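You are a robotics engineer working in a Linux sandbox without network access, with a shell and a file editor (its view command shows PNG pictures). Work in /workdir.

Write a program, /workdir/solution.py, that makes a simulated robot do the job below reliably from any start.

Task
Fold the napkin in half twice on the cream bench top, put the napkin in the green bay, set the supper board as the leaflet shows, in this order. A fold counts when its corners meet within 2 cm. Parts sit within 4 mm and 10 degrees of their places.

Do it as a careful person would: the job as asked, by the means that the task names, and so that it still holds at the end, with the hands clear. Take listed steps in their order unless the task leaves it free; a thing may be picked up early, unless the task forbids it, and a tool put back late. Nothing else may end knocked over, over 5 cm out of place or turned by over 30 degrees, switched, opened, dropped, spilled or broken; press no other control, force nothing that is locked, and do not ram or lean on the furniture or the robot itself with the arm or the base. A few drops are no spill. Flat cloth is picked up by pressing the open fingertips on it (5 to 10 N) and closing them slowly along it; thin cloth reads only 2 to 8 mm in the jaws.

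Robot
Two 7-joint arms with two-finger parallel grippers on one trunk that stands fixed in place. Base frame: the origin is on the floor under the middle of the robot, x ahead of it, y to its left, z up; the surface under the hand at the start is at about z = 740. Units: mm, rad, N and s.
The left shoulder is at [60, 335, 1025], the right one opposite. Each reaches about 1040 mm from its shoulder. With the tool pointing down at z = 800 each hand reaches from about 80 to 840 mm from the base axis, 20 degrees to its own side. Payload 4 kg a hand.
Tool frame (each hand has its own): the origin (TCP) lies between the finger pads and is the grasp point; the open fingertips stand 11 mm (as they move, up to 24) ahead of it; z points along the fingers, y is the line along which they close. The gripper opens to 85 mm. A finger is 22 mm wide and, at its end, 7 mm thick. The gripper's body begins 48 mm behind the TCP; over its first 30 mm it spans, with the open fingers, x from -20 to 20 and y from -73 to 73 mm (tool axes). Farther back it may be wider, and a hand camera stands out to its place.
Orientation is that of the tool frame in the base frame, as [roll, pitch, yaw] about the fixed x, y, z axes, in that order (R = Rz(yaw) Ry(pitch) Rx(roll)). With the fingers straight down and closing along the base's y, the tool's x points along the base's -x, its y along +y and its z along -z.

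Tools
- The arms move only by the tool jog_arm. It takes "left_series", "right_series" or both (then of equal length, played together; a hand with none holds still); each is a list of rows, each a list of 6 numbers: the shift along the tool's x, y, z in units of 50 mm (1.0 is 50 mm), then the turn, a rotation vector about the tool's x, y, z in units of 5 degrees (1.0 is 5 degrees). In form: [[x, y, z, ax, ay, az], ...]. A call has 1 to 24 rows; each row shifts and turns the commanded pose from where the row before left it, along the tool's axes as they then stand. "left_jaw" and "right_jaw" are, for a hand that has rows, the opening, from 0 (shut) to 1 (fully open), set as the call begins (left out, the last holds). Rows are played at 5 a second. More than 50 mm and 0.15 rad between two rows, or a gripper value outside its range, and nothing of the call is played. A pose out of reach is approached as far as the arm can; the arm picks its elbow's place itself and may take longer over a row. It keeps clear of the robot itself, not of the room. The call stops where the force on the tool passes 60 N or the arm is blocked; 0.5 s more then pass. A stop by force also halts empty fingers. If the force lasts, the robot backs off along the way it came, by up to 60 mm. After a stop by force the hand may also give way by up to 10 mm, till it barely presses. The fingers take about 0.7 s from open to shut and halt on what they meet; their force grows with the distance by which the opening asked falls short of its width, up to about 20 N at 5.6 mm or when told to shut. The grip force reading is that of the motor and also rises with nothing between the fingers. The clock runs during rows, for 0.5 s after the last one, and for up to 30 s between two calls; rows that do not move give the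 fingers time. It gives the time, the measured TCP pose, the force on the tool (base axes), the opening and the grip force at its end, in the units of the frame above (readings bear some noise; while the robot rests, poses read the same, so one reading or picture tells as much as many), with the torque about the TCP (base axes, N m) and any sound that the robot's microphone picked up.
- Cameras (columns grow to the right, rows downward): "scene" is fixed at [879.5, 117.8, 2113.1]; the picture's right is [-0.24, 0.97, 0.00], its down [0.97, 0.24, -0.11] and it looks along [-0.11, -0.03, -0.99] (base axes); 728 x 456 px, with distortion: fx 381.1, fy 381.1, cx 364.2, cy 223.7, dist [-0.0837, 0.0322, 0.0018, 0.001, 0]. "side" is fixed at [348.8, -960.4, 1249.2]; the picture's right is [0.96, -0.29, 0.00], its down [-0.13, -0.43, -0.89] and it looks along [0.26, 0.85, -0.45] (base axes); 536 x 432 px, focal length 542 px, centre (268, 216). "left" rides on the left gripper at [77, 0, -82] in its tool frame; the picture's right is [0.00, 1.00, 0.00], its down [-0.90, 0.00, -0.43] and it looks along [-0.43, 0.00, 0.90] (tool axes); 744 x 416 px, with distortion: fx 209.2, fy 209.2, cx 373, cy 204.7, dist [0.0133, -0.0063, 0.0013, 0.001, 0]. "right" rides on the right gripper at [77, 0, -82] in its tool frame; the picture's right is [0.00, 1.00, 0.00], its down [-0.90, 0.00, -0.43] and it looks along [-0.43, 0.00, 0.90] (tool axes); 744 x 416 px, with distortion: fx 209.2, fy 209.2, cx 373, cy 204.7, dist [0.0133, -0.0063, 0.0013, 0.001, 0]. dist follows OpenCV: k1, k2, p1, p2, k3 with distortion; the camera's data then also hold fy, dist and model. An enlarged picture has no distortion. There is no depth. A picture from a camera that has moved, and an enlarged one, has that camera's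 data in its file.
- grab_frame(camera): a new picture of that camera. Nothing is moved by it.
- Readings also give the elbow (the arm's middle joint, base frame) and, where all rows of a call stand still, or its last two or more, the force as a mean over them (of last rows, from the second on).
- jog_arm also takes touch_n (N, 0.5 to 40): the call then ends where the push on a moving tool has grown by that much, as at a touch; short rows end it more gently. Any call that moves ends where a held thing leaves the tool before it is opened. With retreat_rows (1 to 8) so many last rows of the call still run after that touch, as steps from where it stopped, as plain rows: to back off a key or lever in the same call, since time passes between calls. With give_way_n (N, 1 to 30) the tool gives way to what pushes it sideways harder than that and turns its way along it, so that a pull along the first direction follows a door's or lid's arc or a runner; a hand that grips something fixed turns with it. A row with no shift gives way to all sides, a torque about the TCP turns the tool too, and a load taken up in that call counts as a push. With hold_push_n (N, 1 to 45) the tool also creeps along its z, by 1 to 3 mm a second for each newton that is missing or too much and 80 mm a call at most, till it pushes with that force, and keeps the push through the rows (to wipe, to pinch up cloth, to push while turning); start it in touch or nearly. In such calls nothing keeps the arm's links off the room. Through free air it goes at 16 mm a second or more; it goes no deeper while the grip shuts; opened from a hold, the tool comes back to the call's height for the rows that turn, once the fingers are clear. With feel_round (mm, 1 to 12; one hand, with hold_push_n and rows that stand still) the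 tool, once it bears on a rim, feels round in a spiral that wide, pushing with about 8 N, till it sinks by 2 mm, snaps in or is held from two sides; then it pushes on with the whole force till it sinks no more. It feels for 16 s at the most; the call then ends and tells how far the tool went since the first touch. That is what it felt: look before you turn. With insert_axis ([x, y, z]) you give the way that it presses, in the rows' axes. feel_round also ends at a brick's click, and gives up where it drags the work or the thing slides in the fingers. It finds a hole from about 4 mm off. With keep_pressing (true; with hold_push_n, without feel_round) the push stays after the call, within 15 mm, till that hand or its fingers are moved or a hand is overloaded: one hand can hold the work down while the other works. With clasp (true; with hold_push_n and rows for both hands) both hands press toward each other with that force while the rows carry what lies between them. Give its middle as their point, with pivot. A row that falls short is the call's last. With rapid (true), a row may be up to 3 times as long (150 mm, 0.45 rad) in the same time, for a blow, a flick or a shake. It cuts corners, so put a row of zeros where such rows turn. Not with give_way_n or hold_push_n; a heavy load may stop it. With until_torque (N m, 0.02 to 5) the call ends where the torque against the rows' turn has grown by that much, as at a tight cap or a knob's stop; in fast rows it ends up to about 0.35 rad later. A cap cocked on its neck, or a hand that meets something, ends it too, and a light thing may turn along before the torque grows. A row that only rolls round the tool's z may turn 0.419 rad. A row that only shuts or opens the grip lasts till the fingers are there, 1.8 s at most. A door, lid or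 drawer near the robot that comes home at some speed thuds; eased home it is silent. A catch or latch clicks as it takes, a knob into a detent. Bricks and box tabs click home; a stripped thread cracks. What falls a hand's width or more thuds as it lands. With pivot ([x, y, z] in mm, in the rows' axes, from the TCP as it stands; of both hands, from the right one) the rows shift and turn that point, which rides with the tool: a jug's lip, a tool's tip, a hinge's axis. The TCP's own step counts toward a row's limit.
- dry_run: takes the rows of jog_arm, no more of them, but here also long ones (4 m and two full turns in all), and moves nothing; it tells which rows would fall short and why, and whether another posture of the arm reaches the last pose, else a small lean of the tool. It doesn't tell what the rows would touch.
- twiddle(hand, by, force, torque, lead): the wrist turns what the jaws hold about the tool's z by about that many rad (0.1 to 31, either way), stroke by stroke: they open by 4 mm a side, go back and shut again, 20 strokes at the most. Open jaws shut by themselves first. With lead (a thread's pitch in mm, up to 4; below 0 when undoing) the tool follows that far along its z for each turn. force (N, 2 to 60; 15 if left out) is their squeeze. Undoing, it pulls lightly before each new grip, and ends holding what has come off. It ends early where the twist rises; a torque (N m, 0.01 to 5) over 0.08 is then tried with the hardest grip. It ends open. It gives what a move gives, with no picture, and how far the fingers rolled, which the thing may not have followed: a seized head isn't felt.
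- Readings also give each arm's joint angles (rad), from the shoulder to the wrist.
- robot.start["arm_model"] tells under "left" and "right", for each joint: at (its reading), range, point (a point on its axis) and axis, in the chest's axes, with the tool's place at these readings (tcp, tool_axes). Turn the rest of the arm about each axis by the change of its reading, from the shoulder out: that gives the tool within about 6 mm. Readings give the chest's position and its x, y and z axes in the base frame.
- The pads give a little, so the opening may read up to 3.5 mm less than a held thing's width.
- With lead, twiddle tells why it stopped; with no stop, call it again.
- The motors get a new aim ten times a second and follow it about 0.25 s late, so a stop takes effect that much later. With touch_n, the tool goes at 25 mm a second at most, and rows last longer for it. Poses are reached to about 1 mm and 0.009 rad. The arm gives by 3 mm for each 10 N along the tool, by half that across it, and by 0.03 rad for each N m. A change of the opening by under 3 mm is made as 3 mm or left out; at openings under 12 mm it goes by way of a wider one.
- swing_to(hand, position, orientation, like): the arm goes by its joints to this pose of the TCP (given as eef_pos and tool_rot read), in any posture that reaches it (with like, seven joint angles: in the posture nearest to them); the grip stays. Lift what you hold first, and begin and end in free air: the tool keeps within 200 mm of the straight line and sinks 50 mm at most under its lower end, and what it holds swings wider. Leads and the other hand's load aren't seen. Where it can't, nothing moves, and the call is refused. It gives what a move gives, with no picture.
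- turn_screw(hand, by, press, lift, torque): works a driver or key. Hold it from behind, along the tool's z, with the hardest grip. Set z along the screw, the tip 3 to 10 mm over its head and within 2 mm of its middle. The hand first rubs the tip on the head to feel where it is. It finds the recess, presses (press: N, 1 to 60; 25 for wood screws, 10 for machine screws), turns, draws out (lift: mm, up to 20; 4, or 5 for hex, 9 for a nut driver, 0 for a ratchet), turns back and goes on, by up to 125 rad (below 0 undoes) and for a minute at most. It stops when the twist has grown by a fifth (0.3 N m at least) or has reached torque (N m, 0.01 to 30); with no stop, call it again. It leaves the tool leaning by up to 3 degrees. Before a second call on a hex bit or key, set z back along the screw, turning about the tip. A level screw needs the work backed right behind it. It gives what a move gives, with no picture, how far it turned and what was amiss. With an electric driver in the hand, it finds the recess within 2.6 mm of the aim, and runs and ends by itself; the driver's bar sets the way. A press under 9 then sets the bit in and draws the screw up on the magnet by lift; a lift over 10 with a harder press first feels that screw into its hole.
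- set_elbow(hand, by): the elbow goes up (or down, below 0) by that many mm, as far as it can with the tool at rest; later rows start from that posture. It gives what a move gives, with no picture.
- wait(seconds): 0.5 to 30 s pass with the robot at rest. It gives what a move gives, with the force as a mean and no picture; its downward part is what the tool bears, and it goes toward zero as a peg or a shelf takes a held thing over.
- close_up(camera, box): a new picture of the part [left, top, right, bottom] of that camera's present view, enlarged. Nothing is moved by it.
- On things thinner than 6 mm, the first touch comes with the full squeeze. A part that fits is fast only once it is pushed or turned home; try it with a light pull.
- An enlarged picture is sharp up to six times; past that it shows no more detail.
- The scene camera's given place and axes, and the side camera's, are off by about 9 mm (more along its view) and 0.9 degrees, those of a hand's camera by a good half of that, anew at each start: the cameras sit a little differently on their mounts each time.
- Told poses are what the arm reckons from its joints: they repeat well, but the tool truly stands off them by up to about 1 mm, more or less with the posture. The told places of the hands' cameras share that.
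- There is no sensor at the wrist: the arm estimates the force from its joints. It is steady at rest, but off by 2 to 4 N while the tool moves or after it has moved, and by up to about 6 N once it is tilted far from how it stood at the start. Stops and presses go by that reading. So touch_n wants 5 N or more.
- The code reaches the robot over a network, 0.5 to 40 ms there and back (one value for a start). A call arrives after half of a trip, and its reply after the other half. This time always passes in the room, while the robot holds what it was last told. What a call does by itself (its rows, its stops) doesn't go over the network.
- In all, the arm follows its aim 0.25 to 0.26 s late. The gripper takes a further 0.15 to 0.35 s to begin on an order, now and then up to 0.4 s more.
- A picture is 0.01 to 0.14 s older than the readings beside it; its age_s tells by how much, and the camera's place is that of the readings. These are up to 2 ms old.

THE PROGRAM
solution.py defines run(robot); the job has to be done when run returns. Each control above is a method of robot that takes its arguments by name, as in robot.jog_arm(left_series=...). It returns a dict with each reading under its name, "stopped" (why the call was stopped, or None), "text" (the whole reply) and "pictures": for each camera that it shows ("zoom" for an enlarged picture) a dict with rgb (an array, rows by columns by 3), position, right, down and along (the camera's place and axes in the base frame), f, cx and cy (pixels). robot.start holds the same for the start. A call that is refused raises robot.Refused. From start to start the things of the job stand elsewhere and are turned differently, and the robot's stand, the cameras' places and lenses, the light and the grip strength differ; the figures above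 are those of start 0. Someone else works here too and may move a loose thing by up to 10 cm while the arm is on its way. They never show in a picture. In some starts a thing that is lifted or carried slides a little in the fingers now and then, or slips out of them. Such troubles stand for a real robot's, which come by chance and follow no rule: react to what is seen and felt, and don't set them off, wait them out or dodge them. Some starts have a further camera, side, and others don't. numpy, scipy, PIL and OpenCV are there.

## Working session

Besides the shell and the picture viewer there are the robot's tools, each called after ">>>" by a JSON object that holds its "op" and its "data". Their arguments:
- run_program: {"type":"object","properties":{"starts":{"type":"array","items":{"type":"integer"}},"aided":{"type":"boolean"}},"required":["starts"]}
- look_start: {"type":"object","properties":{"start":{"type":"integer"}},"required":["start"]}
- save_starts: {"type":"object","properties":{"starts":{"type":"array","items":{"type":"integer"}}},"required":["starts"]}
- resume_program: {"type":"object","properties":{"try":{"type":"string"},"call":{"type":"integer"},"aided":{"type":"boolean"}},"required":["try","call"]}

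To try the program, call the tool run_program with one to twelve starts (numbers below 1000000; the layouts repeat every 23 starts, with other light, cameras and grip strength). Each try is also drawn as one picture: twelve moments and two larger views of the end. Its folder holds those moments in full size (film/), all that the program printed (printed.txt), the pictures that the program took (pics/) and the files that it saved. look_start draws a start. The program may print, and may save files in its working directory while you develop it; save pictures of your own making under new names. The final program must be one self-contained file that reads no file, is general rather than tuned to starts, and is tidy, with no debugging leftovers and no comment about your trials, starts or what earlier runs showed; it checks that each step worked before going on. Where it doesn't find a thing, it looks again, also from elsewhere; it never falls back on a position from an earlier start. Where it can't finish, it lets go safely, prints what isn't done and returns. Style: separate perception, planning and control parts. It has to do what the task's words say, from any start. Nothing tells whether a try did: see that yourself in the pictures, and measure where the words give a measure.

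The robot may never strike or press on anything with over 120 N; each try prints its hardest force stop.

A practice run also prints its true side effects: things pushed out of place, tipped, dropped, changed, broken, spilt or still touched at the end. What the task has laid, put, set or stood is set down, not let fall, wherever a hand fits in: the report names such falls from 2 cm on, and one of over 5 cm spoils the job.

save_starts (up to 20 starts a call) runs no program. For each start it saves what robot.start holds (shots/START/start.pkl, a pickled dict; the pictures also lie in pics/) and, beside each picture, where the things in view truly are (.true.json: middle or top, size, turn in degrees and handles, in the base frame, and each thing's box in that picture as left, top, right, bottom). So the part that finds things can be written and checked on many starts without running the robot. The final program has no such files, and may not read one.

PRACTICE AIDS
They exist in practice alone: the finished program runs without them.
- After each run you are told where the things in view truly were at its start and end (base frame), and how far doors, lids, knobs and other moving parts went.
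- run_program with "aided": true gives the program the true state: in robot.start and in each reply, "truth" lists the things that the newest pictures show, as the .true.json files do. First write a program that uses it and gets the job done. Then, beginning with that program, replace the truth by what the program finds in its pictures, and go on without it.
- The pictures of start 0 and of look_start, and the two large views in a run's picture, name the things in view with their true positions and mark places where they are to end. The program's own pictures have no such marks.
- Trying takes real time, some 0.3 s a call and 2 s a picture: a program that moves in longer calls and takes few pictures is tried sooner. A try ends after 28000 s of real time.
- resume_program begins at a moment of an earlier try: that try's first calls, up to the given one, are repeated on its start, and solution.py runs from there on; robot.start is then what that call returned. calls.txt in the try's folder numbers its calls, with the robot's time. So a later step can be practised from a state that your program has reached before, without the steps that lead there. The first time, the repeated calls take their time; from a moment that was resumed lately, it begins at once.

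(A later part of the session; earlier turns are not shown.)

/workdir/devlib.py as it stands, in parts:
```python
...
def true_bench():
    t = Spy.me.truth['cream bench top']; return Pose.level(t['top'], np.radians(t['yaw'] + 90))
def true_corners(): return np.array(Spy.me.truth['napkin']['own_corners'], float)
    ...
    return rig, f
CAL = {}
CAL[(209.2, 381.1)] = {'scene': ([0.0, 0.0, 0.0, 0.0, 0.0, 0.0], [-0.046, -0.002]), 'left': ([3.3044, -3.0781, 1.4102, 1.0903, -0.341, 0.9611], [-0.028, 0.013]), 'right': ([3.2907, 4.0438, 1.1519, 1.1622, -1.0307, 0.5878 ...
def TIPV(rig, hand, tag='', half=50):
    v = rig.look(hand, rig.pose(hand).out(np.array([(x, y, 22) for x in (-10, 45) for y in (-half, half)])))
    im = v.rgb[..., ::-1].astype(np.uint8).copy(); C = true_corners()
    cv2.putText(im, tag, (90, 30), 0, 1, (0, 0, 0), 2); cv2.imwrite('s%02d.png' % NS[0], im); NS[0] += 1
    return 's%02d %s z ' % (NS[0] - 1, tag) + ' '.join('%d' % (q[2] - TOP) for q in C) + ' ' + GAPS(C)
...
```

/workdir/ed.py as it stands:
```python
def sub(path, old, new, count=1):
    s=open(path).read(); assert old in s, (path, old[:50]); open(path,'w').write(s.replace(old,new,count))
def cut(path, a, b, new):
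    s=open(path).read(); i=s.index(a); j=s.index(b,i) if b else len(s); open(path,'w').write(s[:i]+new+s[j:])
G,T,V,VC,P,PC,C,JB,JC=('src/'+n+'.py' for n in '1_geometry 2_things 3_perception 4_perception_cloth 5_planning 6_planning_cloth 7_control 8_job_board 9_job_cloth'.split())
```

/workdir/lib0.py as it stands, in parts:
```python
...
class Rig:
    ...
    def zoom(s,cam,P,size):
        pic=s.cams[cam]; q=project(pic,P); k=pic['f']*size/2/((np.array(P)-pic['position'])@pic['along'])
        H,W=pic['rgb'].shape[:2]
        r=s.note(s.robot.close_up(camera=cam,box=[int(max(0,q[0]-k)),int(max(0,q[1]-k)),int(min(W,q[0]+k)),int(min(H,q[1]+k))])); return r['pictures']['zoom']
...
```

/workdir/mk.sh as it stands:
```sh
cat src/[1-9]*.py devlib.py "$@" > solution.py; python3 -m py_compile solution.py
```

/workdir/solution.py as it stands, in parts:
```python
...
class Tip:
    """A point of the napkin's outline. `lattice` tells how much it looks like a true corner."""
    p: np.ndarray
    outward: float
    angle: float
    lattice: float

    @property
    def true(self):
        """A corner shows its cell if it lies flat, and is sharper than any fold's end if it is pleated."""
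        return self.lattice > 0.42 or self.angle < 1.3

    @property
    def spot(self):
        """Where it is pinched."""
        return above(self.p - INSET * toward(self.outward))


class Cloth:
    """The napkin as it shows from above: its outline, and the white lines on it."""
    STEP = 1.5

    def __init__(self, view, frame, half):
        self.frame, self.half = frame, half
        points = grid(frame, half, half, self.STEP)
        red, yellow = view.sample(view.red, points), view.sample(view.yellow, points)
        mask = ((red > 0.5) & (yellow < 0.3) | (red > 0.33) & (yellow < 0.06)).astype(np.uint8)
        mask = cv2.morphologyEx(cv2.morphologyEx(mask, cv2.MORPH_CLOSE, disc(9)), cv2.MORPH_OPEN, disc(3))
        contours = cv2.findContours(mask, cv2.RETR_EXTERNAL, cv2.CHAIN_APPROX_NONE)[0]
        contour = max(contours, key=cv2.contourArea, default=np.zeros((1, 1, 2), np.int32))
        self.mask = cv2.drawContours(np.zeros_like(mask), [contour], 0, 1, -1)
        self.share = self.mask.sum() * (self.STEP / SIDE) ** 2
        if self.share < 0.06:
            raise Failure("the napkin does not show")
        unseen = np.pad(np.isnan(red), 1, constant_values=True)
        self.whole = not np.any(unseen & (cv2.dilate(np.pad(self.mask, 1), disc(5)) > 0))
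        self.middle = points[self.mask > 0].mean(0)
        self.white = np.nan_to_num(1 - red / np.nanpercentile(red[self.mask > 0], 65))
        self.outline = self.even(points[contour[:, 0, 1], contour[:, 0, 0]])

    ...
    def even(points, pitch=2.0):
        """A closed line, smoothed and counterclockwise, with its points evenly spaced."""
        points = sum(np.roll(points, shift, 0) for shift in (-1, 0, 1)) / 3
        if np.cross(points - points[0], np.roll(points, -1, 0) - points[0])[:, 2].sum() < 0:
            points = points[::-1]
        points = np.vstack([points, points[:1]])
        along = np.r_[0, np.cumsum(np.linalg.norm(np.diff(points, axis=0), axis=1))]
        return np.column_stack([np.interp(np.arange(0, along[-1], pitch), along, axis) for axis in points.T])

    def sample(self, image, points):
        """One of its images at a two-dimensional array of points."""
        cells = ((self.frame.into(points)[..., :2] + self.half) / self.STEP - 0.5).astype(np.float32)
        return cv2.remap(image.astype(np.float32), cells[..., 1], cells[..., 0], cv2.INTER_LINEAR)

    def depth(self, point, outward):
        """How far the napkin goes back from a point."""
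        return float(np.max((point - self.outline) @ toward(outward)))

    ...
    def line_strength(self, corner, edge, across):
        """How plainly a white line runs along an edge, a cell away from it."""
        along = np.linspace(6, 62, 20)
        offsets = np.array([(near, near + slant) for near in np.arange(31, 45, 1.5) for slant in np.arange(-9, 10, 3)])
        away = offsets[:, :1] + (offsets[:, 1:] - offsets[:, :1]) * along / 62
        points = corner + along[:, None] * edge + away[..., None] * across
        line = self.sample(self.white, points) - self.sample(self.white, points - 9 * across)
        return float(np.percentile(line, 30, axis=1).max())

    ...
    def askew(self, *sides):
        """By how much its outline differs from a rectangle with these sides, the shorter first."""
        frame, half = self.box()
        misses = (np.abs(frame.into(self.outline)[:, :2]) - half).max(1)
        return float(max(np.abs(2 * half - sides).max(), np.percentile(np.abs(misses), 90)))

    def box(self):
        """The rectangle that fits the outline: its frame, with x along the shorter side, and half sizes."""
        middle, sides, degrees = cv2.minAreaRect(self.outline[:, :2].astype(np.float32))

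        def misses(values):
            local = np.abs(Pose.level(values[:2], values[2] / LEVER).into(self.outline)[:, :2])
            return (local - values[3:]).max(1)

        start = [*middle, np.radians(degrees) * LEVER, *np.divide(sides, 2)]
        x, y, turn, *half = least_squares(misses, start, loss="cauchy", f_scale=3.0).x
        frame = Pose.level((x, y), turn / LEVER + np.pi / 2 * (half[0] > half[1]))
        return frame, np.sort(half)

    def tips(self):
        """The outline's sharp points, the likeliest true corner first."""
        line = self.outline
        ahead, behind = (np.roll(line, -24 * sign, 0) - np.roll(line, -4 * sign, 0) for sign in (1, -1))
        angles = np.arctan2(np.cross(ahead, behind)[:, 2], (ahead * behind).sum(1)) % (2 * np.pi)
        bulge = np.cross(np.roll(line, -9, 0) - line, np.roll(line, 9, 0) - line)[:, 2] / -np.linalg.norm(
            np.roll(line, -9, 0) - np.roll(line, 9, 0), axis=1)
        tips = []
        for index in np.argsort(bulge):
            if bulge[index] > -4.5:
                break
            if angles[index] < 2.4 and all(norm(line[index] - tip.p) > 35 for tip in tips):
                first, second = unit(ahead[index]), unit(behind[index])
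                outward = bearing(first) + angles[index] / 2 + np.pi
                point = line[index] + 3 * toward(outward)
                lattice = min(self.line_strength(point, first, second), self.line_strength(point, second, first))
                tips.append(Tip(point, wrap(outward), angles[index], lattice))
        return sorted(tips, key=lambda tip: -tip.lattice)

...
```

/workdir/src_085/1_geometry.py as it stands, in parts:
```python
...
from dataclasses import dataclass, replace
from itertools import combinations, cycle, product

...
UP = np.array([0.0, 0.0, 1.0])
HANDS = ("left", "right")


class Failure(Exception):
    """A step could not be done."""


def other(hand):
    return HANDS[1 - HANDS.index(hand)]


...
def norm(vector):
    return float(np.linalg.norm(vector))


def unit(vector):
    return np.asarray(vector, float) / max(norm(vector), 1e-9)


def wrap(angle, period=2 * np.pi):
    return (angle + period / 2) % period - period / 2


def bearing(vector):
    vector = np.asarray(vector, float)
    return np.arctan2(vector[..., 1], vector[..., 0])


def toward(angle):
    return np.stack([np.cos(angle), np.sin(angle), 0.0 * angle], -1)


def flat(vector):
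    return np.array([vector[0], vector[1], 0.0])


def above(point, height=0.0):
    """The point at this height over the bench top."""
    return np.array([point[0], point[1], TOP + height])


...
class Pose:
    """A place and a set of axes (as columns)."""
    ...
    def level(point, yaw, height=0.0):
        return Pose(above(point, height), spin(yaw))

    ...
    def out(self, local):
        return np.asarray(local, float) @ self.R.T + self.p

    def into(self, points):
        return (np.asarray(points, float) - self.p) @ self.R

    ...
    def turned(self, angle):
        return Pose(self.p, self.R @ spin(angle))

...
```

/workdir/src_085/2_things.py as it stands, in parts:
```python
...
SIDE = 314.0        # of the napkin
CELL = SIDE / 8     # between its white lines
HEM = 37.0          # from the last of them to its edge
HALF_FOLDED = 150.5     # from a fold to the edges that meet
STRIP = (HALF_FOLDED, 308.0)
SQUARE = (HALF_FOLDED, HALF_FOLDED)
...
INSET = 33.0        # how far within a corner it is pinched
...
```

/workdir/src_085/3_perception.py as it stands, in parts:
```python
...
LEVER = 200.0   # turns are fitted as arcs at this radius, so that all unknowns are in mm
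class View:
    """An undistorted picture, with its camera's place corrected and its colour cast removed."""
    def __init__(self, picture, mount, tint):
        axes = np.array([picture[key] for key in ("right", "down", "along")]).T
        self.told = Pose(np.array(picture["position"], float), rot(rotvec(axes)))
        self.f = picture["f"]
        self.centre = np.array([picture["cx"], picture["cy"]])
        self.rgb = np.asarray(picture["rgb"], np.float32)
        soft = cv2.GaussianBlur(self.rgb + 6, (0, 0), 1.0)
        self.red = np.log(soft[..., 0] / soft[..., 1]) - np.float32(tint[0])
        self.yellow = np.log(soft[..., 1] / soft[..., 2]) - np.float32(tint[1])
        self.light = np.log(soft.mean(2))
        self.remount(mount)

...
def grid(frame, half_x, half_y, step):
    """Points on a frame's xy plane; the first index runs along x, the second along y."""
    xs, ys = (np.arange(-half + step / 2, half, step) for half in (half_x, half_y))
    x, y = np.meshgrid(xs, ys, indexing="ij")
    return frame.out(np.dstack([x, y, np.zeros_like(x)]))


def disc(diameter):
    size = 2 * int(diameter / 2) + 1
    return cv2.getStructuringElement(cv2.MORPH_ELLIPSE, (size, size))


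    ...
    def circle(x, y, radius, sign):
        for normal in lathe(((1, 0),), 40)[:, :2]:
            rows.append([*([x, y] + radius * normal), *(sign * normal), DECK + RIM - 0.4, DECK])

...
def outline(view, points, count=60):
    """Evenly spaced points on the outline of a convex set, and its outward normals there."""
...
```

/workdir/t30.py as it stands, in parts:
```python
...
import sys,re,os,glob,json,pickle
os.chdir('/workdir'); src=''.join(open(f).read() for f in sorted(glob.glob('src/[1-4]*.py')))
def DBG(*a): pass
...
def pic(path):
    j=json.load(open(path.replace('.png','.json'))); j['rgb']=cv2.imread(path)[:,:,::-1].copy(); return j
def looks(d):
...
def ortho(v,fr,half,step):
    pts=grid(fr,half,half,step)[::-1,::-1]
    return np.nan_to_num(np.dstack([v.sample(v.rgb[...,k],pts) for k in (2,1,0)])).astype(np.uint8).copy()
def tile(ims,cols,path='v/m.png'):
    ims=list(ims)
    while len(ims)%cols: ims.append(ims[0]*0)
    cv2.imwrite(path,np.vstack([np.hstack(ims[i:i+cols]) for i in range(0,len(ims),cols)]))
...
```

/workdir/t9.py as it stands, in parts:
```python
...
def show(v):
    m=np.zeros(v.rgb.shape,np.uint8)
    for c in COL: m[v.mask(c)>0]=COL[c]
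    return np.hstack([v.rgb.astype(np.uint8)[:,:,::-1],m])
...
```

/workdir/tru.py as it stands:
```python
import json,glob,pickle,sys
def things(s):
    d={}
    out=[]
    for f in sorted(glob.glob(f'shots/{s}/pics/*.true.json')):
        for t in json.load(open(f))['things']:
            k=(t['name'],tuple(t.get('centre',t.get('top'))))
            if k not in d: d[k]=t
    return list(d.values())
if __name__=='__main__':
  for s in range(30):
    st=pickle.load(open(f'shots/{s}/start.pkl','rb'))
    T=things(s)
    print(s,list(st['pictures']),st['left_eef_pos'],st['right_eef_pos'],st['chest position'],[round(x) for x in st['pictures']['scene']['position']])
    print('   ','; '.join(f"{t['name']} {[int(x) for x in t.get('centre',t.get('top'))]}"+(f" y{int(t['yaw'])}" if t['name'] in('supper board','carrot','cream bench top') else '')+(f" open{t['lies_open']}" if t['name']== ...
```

```bash
cd /workdir && cat > src/4_perception_cloth.py <<'E'
# ---------------------------------------------------------------- the napkin

def find_front(view, front):
    """Corrects a frame on the bench's front edge by a view from over the bench. None if the edge doesn't show."""
    xs, ys = np.arange(-45, 45.1, 0.5), np.arange(-300, 301, 5.0)
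    warmth = view.sample(view.rgb[..., 0] - view.rgb[..., 2], front.out([[(x, y, 0) for x in xs] for y in ys]))
    rise = np.nan_to_num(warmth[:, 8:] - warmth[:, :-8])
    shows = rise.max(1) > 12
    if shows.sum() < 40:
        return None
    xs, ys = xs[rise.argmax(1) + 4][shows], ys[shows]
    fit = least_squares(lambda line: line[0] - line[1] * ys / LEVER - xs, [np.median(xs), 0], loss="cauchy")
    return front.along(fit.x[0]).turned(fit.x[1] / LEVER) if np.sum(np.abs(fit.fun) < 1.5) > 35 else None


@dataclass
class Tip:
    """A point of the napkin's outline. `lattice` tells how much it looks like a true corner."""
    p: np.ndarray
    outward: float
    angle: float
    lattice: float

    @property
    def plain(self):
        """A corner that lies flat shows its cell."""
        return self.lattice > 0.42

    @property
    def true(self):
        """A pleated corner is sharper than any fold's end."""
        return self.plain or self.angle < 1.3

    @property
    def spot(self):
        """Where it is pinched."""
        return above(self.p - INSET * toward(self.outward))


@dataclass
class Hem:
    """An edge of the napkin: a frame at its middle with x pointing into the cloth, and half its length."""
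    frame: Pose
    half: float
    flaws: tuple = (0.0, 0.0)   # how far its left and its right corner are out of true

    @staticmethod
    def between(left, right, flaws=(0.0, 0.0)):
        return Hem(Pose.level((left + right) / 2, bearing(left - right) - np.pi / 2), norm(flat(left - right)) / 2, flaws)

    def corners(self, inward=0.0, aside=0.0):
        """Its left and its right corner, or spots so far within them."""
        return self.frame.out([(inward, side * (self.half - aside), 0) for side in SIDES])

    def at(self, frame):
        return replace(self, frame=frame)


class Cloth:
    """The napkin as it shows from above: its outline, and the white lines on it."""
    STEP = 1.5

    def __init__(self, view, frame, half):
        self.frame, self.half = frame, half
        points = grid(frame, half, half, self.STEP)
        red, yellow = view.sample(view.red, points), view.sample(view.yellow, points)
        mask = ((red > 0.5) & (yellow < 0.3) | (red > 0.33) & (yellow < 0.06)).astype(np.uint8)
        mask = cv2.morphologyEx(cv2.morphologyEx(mask, cv2.MORPH_CLOSE, disc(9)), cv2.MORPH_OPEN, disc(3))
        contours = cv2.findContours(mask, cv2.RETR_EXTERNAL, cv2.CHAIN_APPROX_NONE)[0]
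        contour = max(contours, key=cv2.contourArea, default=np.zeros((1, 1, 2), np.int32))
        self.mask = cv2.drawContours(np.zeros_like(mask), [contour], 0, 1, -1)
        self.share = self.mask.sum() * (self.STEP / SIDE) ** 2
        if self.share < 0.05:
            raise Unseen("the napkin does not show")
        unseen = np.pad(np.isnan(red), 1, constant_values=True)
        self.whole = not np.any(unseen & (cv2.dilate(np.pad(self.mask, 1), disc(5)) > 0))
        self.middle = points[self.mask > 0].mean(0)
        self.white = np.nan_to_num(1 - red / np.nanpercentile(red[self.mask > 0], 65))
        self.outline = self.even(points[contour[:, 0, 1], contour[:, 0, 0]])

    @staticmethod
    def even(points, pitch=2.0):
        """A closed line, smoothed and counterclockwise, with its points evenly spaced."""
        points = sum(np.roll(points, shift, 0) for shift in (-1, 0, 1)) / 3
        if np.cross(points - points[0], np.roll(points, -1, 0) - points[0])[:, 2].sum() < 0:
            points = points[::-1]
        points = np.vstack([points, points[:1]])
        along = np.r_[0, np.cumsum(np.linalg.norm(np.diff(points, axis=0), axis=1))]
        return np.column_stack([np.interp(np.arange(0, along[-1], pitch), along, axis) for axis in points.T])

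    def sample(self, image, points):
        """One of its images at a two-dimensional array of points."""
        cells = ((self.frame.into(points)[..., :2] + self.half) / self.STEP - 0.5).astype(np.float32)
        return cv2.remap(image.astype(np.float32), cells[..., 1], cells[..., 0], cv2.INTER_LINEAR)

    def depth(self, point, outward):
        """How far the napkin goes back from a point."""
        return float(np.max((point - self.outline) @ toward(outward)))

    def reach(self, frame):
        """How far the outline goes along a frame's x axis; 0 if it doesn't cross that."""
        local = frame.into(self.outline)
        near = local[np.abs(local[:, 1]) < 9, 0]
        return float(np.median(near[near > near.max() - 15])) if near.size else 0.0

    def white_line(self, frame):
        """The x of the white line that crosses a frame's x axis close by its origin; NaN if none shows."""
        offsets = np.arange(-18, 18.1, 0.5)
        points = frame.out([[(x, y, 0) for x in offsets] for y in range(-18, 19, 2)])
        profile = np.median(self.sample(self.white, points), axis=0)
        weights = np.maximum(profile - 0.6 * profile.max(), 0) * (np.abs(offsets - offsets[profile.argmax()]) < 7)
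        return float(weights @ offsets / weights.sum()) if profile.max() - profile.min() > 0.25 else np.nan

    def ledge(self, frame, line=1):
        """How far the outline lies past the top layer's hem that a frame's x axis points to, by a white line."""
        return 6 - self.white_line(frame.along(self.reach(frame) - HEM - (line - 1) * CELL - 6))

    def within_corner(self, frame, side):
        """Frames within the corner near a frame's origin that point to its two edges: back along x, and to that side."""
        inner = frame.along(32, -32 * side)
        for _ in range(2):
            inner = inner.along(32 - self.reach(inner.turned(np.pi)))
            inner = inner.along(0, side * (self.reach(inner.turned(side * np.pi / 2)) - 32))
        return inner.turned(np.pi), inner.turned(side * np.pi / 2)

    def corner(self, hem, side, front):
        """Where a corner of a hem truly lies, and how far it is out of true.

        Of two layers the mean counts. A hem that droops past the bench's front edge is
        measured by its second white line, and counts as if it stuck straight out.
        """
        back, aside = self.within_corner(hem.frame.along(0, side * hem.half), side)
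        point = back.p + 32 * (back.R[:, 0] + aside.R[:, 0])
        ledges = np.nan_to_num([self.ledge(back), self.ledge(aside)], nan=CELL / 2)
        inset = np.clip(ledges, 0, 16) / 2
        blunt = np.linalg.norm((self.outline - point)[:, :2], axis=1).min() - 4
        if front.into(point)[0] < -3:
            ledges[0] = blunt = 0.0
            inset[0] = np.nan_to_num(-11 - self.white_line(back.along(32 + 11 - HEM - CELL)))
        point = point - inset[0] * back.R[:, 0] - inset[1] * aside.R[:, 0]
        return above(point), float(max(np.abs(ledges).max(), blunt))

    def hem(self, expected, front):
        """The hem that lies about where one is expected."""
        for _ in range(2):
            points, flaws = zip(*(self.corner(expected, side, front) for side in SIDES))
            expected = Hem.between(*points, flaws)
        return expected

    def gap(self, frame, side, folds):
        """How far apart the napkin's own corners lie, after so many folds, at the corner near a frame's origin.

        Where a fold lies behind a hem, a lower layer that doesn't show lacks what the top one has too much.
        """
        misses = []
        for index, edge in enumerate(self.within_corner(frame, side)):
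            excess = self.reach(edge) + self.reach(edge.turned(np.pi)) - HALF_FOLDED
            misses.append(max(abs(np.nan_to_num(self.ledge(edge), nan=SIDE)), 1.4 * excess * (index < folds)))
        return float(np.hypot(*misses))

    def box(self):
        """The rectangle that fits the outline: its frame, with x along the shorter side, and half sizes."""
        middle, sides, degrees = cv2.minAreaRect(self.outline[:, :2].astype(np.float32))

        def misses(values):
            local = np.abs(Pose.level(values[:2], values[2] / LEVER).into(self.outline)[:, :2])
            return (local - values[3:]).max(1)

        start = [*middle, np.radians(degrees) * LEVER, *np.divide(sides, 2)]
        x, y, turn, *half = least_squares(misses, start, loss="cauchy", f_scale=3.0).x
        frame = Pose.level((x, y), turn / LEVER + np.pi / 2 * (half[0] > half[1]))
        return frame, np.sort(half)

    def askew(self, *sides):
        """By how much its outline differs from a rectangle with these sides, the shorter first."""
        frame, half = self.box()
        misses = (np.abs(frame.into(self.outline)[:, :2]) - half).max(1)
        return float(max(np.abs(2 * half - sides).max(), np.percentile(np.abs(misses), 90)))

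    def line_strength(self, corner, edge, across):
        """How plainly a white line runs along an edge, a cell away from it."""
        along = np.linspace(6, 62, 20)
        offsets = np.array([(near, near + slant) for near in np.arange(31, 45, 1.5) for slant in np.arange(-9, 10, 3)])
        away = offsets[:, :1] + (offsets[:, 1:] - offsets[:, :1]) * along / 62
        points = corner + along[:, None] * edge + away[..., None] * across
        line = self.sample(self.white, points) - self.sample(self.white, points - 9 * across)
        return float(np.percentile(line, 30, axis=1).max())

    def tips(self):
        """The outline's sharp points, the likeliest true corner first."""
        line = self.outline
        ahead, behind = (np.roll(line, -24 * sign, 0) - np.roll(line, -4 * sign, 0) for sign in (1, -1))
        angles = np.arctan2(np.cross(ahead, behind)[:, 2], (ahead * behind).sum(1)) % (2 * np.pi)
        bulge = np.cross(np.roll(line, -9, 0) - line, np.roll(line, 9, 0) - line)[:, 2] / -np.linalg.norm(
            np.roll(line, -9, 0) - np.roll(line, 9, 0), axis=1)
        tips = []
        for index in np.argsort(bulge):
            if bulge[index] > -4.5:
                break
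            if angles[index] < 2.4 and all(norm(line[index] - tip.p) > 35 for tip in tips):
                first, second = unit(ahead[index]), unit(behind[index])
                outward = bearing(first) + angles[index] / 2 + np.pi
                point = line[index] + 3 * toward(outward)
                lattice = min(self.line_strength(point, first, second), self.line_strength(point, second, first))
                tips.append(Tip(point, wrap(outward), angles[index], lattice))
        return sorted(tips, key=lambda tip: -tip.lattice)

    def hems(self):
        """The edges that may be whole hems of the napkin. A corner that doesn't show plainly counts as flawed."""
        found = []
        for left, right in permutations(self.tips(), 2):
            hem = Hem.between(left.p, right.p, tuple(0.0 if tip.plain else 15.0 if tip.true else 30.0 for tip in (left, right)))
            askew = [wrap(tip.outward - hem.frame.yaw - side * 0.75 * np.pi) for tip, side in zip((left, right), SIDES)]
            if (0.8 < 2 * hem.half / SIDE < 1.07 and np.abs(askew).max() < 0.6 and sum(hem.flaws) < 50
                    and hem.frame.into(self.outline)[:, 0].min() > -40):
                found.append(hem)
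        return found


E
python3 - <<'E'
exec(open('/workdir/ed.py').read())
import os; os.chdir('/workdir')
sub(G,'from itertools import combinations, cycle, product','from itertools import permutations, product')
sub(G,'HANDS = ("left", "right")\n','HANDS = ("left", "right")\nSIDES = (1, -1)     # the sign of y on each hand\'s side\n')
sub(G,'''    """A step could not be done."""
''','''    """A step could not be done."""


class Unseen(Failure):
    """A thing does not show where it was looked for."""
''')
E
cat > t35.py <<'E'
exec(open('t30.py').read())
exec(open('devlib.py').read().split('CAL = {}')[1].split('def TIPV')[0].replace('CAL[(209.2, 381.1)]','cal'))
b=[t for t in things(0) if t['name']=='cream bench top'][0]; bench=Pose.level(b['top'],np.radians(b['yaw']+90)); E=bench.along(-345)
ims=[]
def test(path,cam,x,y,half,z,true,w=110):
    v=View(pic(path),np.array(cal[cam][0]),cal[cam][1]); hem=Hem(E.along(x,y),half)
    print(path,cam,'eye',E.into(v.eye.p).round())
    for side,t in zip(SIDES,true):
        fr=hem.frame.along(30,side*(half-30),z)
        try: c=Cloth(v,fr,w)
        except Failure as e: print(e); continue
        p,fl=c.corner(hem,side,E); print('  ',side,E.into(p)[:2].round(1),round(fl,1),'true',t)
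        im=ortho(v,fr,w,1.0 if w==110 else w/110)
        for q in fr.into(c.outline)[::3]*110/w: cv2.circle(im,(int(110-q[1]),int(110-q[0])),0,(0,255,255),-1)
        q=fr.into(p)*110/w; cv2.circle(im,(int(110-q[1]),int(110-q[0])),3,(0,255,0),1); ims.append(im)
    return v
test('runs/083_start0/pics/219_zoom.png','left',22,330,157,1.5,[(31,478),(48,173)])
test('runs/085_start0/pics/296_zoom.png','left',22,330,75,4,[((33,399),(41,404)),None])
test('runs/085_start0/pics/297_zoom.png','right',22,330,75,4,[((33,399),(41,404)),None])
f=sorted(glob.glob('runs/085_start0/pics/*zoom.png')); print(f[:3],f[-20:])
for p in f[-19:-16]+f[-1:]:
    print(p,E.into(pic(p)['position']).round())
tile(ims,6)
E
python3 t35.py
```

```text
runs/083_start0/pics/219_zoom.png left eye [ -6. 411. 117.]
   1 [ 40.2 476.3] 5.8 true (31, 478)
the napkin does not show
runs/085_start0/pics/296_zoom.png left eye [  9. 348. 152.]
   1 [ 37.3 397.8] 1.9 true ((33, 399), (41, 404))
   -1 [ 38.9 247.8] 1.9 true None
runs/085_start0/pics/297_zoom.png right eye [  7. 283. 160.]
   1 [ 37.4 397.8] 2.8 true ((33, 399), (41, 404))
   -1 [ 38.8 249.9] 2.8 true None
['runs/085_start0/pics/251_zoom.png', 'runs/085_start0/pics/256_zoom.png', 'runs/085_start0/pics/259_zoom.png'] ['runs/085_start0/pics/251_zoom.png', 'runs/085_start0/pics/256_zoom.png', 'runs/085_start0/pics/259_zoom.png', 'runs/085_start0/pics/270_zoom.png', 'runs/085_start0/pics/273_zoom.png', 'runs/085_start0/pics/276_zoom.png', 'runs/085_start0/pics/279_zoom.png', 'runs/085_start0/pics/280_zoom.png', 'runs/085_start0/pics/284_zoom.png', 'runs/085_start0/pics/285_zoom.png', 'runs/085_start0/pics/288_zoom.png', 'runs/085_start0/pics/291_zoom.png', 'runs/085_start0/pics/292_zoom.png', 'runs/085_start0/pics/295_zoom.png', 'runs/085_start0/pics/296_zoom.png',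 'runs/085_start0/pics/297_zoom.png', 'runs/085_start0/pics/300_zoom.png', 'runs/085_start0/pics/304_zoom.png', 'runs/085_start0/pics/309_zoom.png']
runs/085_start0/pics/251_zoom.png [132. 332. 425.]
runs/085_start0/pics/256_zoom.png [ 384.  -12. 1373.]
runs/085_start0/pics/259_zoom.png [134. 332. 420.]
runs/085_start0/pics/309_zoom.png [102. 330. 340.]
```

View /workdir/v/m.png

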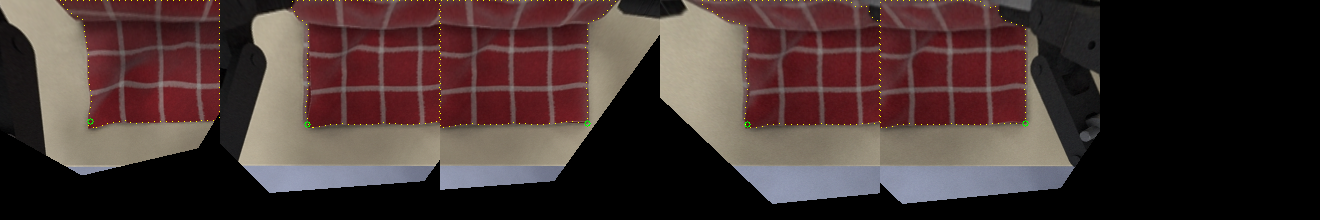

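```bash
cd /workdir && python3 - <<'E'
exec(open('/workdir/ed.py').read())
cut(VC,'        point = back.p + 32 * (back.R','    def hem(self','''        outward = back.R[:, 0] + aside.R[:, 0]
        square = back.p + 32 * outward
        near = self.outline[np.argsort(np.linalg.norm(self.outline - square, axis=1))[:15]]
        tip = near[np.argmax(near @ outward)] + 1.5 * outward
        ledges = np.nan_to_num([self.ledge(back), self.ledge(aside)], nan=CELL / 2)
        insets = np.clip(ledges - 3, 0, 16) / 2
        if front.into(square)[0] < -3:
            tip, ledges[0] = square, 0.0
            insets[0] = np.nan_to_num(-11 - self.white_line(back.along(32 + 11 - HEM - CELL)))
        flaw = max(np.abs(ledges).max(), norm(flat(tip - square)))
        return above(tip - insets[0] * back.R[:, 0] - insets[1] * aside.R[:, 0]), float(flaw)

''')
E
cat >> t35.py <<'E'
v=View(pic('runs/085_start0/pics/259_zoom.png'),np.array(cal['left'][0]),cal['left'][1])
fr=find_front(v,E.along(12,300).turned(0.02)); print('front',E.into(fr.p),np.degrees(wrap(fr.yaw-E.yaw)))
c=Cloth(v,E.along(100,330,5),300); h=c.hem(Hem(E.along(-28,330),75),E); print(E.into(h.corners()),h.flaws,'true [-24,399],[-22,396]')
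print([c.gap(c.box()[0].along(0,0).along(-75*np.sign(c.box()[0].R[:,0]@E.R[:,1]),0),1,1)])
v=View(pic('runs/085_start0/pics/309_zoom.png'),np.array(cal['left'][0]),cal['left'][1])
c=Cloth(v,E.along(100,330,8),300); print('sq gap',c.gap(E.along(30,402,8),1,2),'true 14', c.askew(*SQUARE))
v=View(pic('runs/083_start0/pics/231_zoom.png'),np.array(cal['left'][0]),cal['left'][1])
c=Cloth(v,E.along(100,330,5),300); print('strip gap',c.gap(E.along(30,480,5),1,1),c.gap(E.along(30,170,5),-1,1),'true 6 1', c.askew(*STRIP))
for d in ('079_start0','079_start1','079_start3','079_start5','079_start7','079_start18','079_start20'):
    for L in looks(d)[:3]:
        v=L['view'](); Eb=L['bench'].along(-345); c=Cloth(v,L['bench'].along(-70,330,2),380)
        fr=find_front(v,Eb.along(-10,300).turned(-0.02))
        print(d,L['name'],'front',fr and (Eb.into(fr.p)[0].round(1),np.degrees(wrap(fr.yaw-Eb.yaw)).round(1)),[(Eb.into(h.corners())[:,:2].round().astype(int).tolist(),h.flaws) for h in c.hems()])
E
python3 t35.py | tail -36
```

```text
   -1 [ 38.3 247.2] 1.9 true None
runs/085_start0/pics/297_zoom.png right eye [  7. 283. 160.]
   1 [ 34. 400.] 4.1 true ((33, 399), (41, 404))
   -1 [ 38. 249.] 2.8 true None
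['runs/085_start0/pics/251_zoom.png', 'runs/085_start0/pics/256_zoom.png', 'runs/085_start0/pics/259_zoom.png'] ['runs/085_start0/pics/251_zoom.png', 'runs/085_start0/pics/256_zoom.png', 'runs/085_start0/pics/259_zoom.png', 'runs/085_start0/pics/270_zoom.png', 'runs/085_start0/pics/273_zoom.png', 'runs/085_start0/pics/276_zoom.png', 'runs/085_start0/pics/279_zoom.png', 'runs/085_start0/pics/280_zoom.png', 'runs/085_start0/pics/284_zoom.png', 'runs/085_start0/pics/285_zoom.png', 'runs/085_start0/pics/288_zoom.png', 'runs/085_start0/pics/291_zoom.png', 'runs/085_start0/pics/292_zoom.png', 'runs/085_start0/pics/295_zoom.png', 'runs/085_start0/pics/296_zoom.png', 'runs/085_start0/pics/297_zoom.png', 'runs/085_start0/pics/300_zoom.png', 'runs/085_start0/pics/304_zoom.png', 'runs/085_start0/pics/309_zoom.png']
runs/085_start0/pics/251_zoom.png [132. 332. 425.]
runs/085_start0/pics/256_zoom.png [ 384.  -12. 1373.]
runs/085_start0/pics/259_zoom.png [134. 332. 420.]
runs/085_start0/pics/309_zoom.png [102. 330. 340.]
front [ -5.08287791 299.65829688   0.        ] -0.21067466588210426
[[-21.50373959 402.1003766    0.        ]
 [-19.53710299 251.67347485   0.        ]] (2.7469860764651326, 0.6880299802158722) true [-24,399],[-22,396]
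[0.9197759129656525]
sq gap 4.948713061105326 true 14 2.1047568328718853
strip gap 2.3803439228783114 5.025472608820466 true 6 1 2.628415509808725
079_start0 o00 front (np.float64(-4.9), np.float64(-0.2)) []
079_start0 o01 front None [([[372, 543], [141, 339]], (0.0, 0.0)), ([[492, 269], [372, 543]], (0.0, 0.0)), ([[215, 263], [492, 269]], (30.0, 0.0))]
079_start0 o02 front (np.float64(-5.3), np.float64(-0.2)) [([[197, 508], [55, 256]], (0.0, 0.0)), ([[450, 332], [197, 508]], (0.0, 0.0))]
079_start1 o00 front (np.float64(-5.3), np.float64(0.0)) []
079_start1 o01 front None [([[362, 582], [215, 314]], (0.0, 0.0)), ([[581, 401], [362, 582]], (15.0, 0.0)), ([[304, 273], [581, 401]], (30.0, 15.0))]
079_start1 o02 front (np.float64(-4.8), np.float64(-0.1)) [([[396, 359], [101, 430]], (0.0, 0.0)), ([[101, 430], [51, 133]], (0.0, 0.0))]
079_start3 o00 front (np.float64(-3.6), np.float64(-0.3)) []
079_start3 o01 front None [([[264, 549], [164, 305]], (0.0, 0.0)), ([[534, 427], [264, 549]], (15.0, 0.0)), ([[253, 267], [534, 427]], (30.0, 15.0))]
079_start3 o02 front (np.float64(-3.8), np.float64(-0.3)) [([[287, 132], [318, 429]], (0.0, 15.0)), ([[-9, 197], [287, 132]], (0.0, 0.0)), ([[35, 447], [-9, 197]], (15.0, 0.0)), ([[318, 429], [35, 447]], (15.0, 15.0))]
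079_start5 o00 front (np.float64(-4.3), np.float64(-0.1)) []
079_start5 o01 front (np.float64(-5.4), np.float64(-0.1)) [([[-14, 304], [241, 259]], (30.0, 0.0)), ([[18, 573], [-14, 304]], (15.0, 30.0)), ([[257, 400], [18, 573]], (30.0, 15.0))]
079_start5 o02 front (np.float64(-4.3), np.float64(-0.0)) [([[27, 162], [329, 122]], (0.0, 0.0)), ([[69, 468], [27, 162]], (0.0, 0.0)), ([[358, 354], [69, 468]], (30.0, 0.0))]
079_start7 o00 front (np.float64(-5.3), np.float64(-0.3)) []
079_start7 o01 front None [([[224, 588], [165, 289]], (0.0, 0.0)), ([[507, 472], [224, 588]], (15.0, 0.0)), ([[263, 272], [507, 472]], (30.0, 15.0))]
079_start7 o02 front None [([[515, 364], [516, 620]], (0.0, 15.0)), ([[220, 400], [515, 364]], (30.0, 0.0))]
079_start18 o00 front (np.float64(-4.9), np.float64(-0.3)) []
079_start18 o01 front None [([[405, 570], [172, 372]], (0.0, 0.0)), ([[244, 298], [525, 305]], (30.0, 15.0))]
079_start18 o02 front (np.float64(-4.4), np.float64(-0.3)) [([[380, 398], [124, 484]], (0.0, 30.0)), ([[271, 111], [380, 398]], (0.0, 0.0)), ([[11, 227], [271, 111]], (30.0, 0.0))]
079_start20 o00 front (np.float64(-1.2), np.float64(-0.7)) []
079_start20 o01 front None [([[308, 580], [196, 299]], (0.0, 0.0)), ([[550, 394], [308, 580]], (15.0, 0.0)), ([[292, 271], [550, 394]], (30.0, 15.0))]
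079_start20 o02 front (np.float64(-0.8), np.float64(-0.7)) [([[354, 363], [46, 386]], (0.0, 0.0)), ([[46, 386], [46, 95]], (0.0, 30.0))]
```

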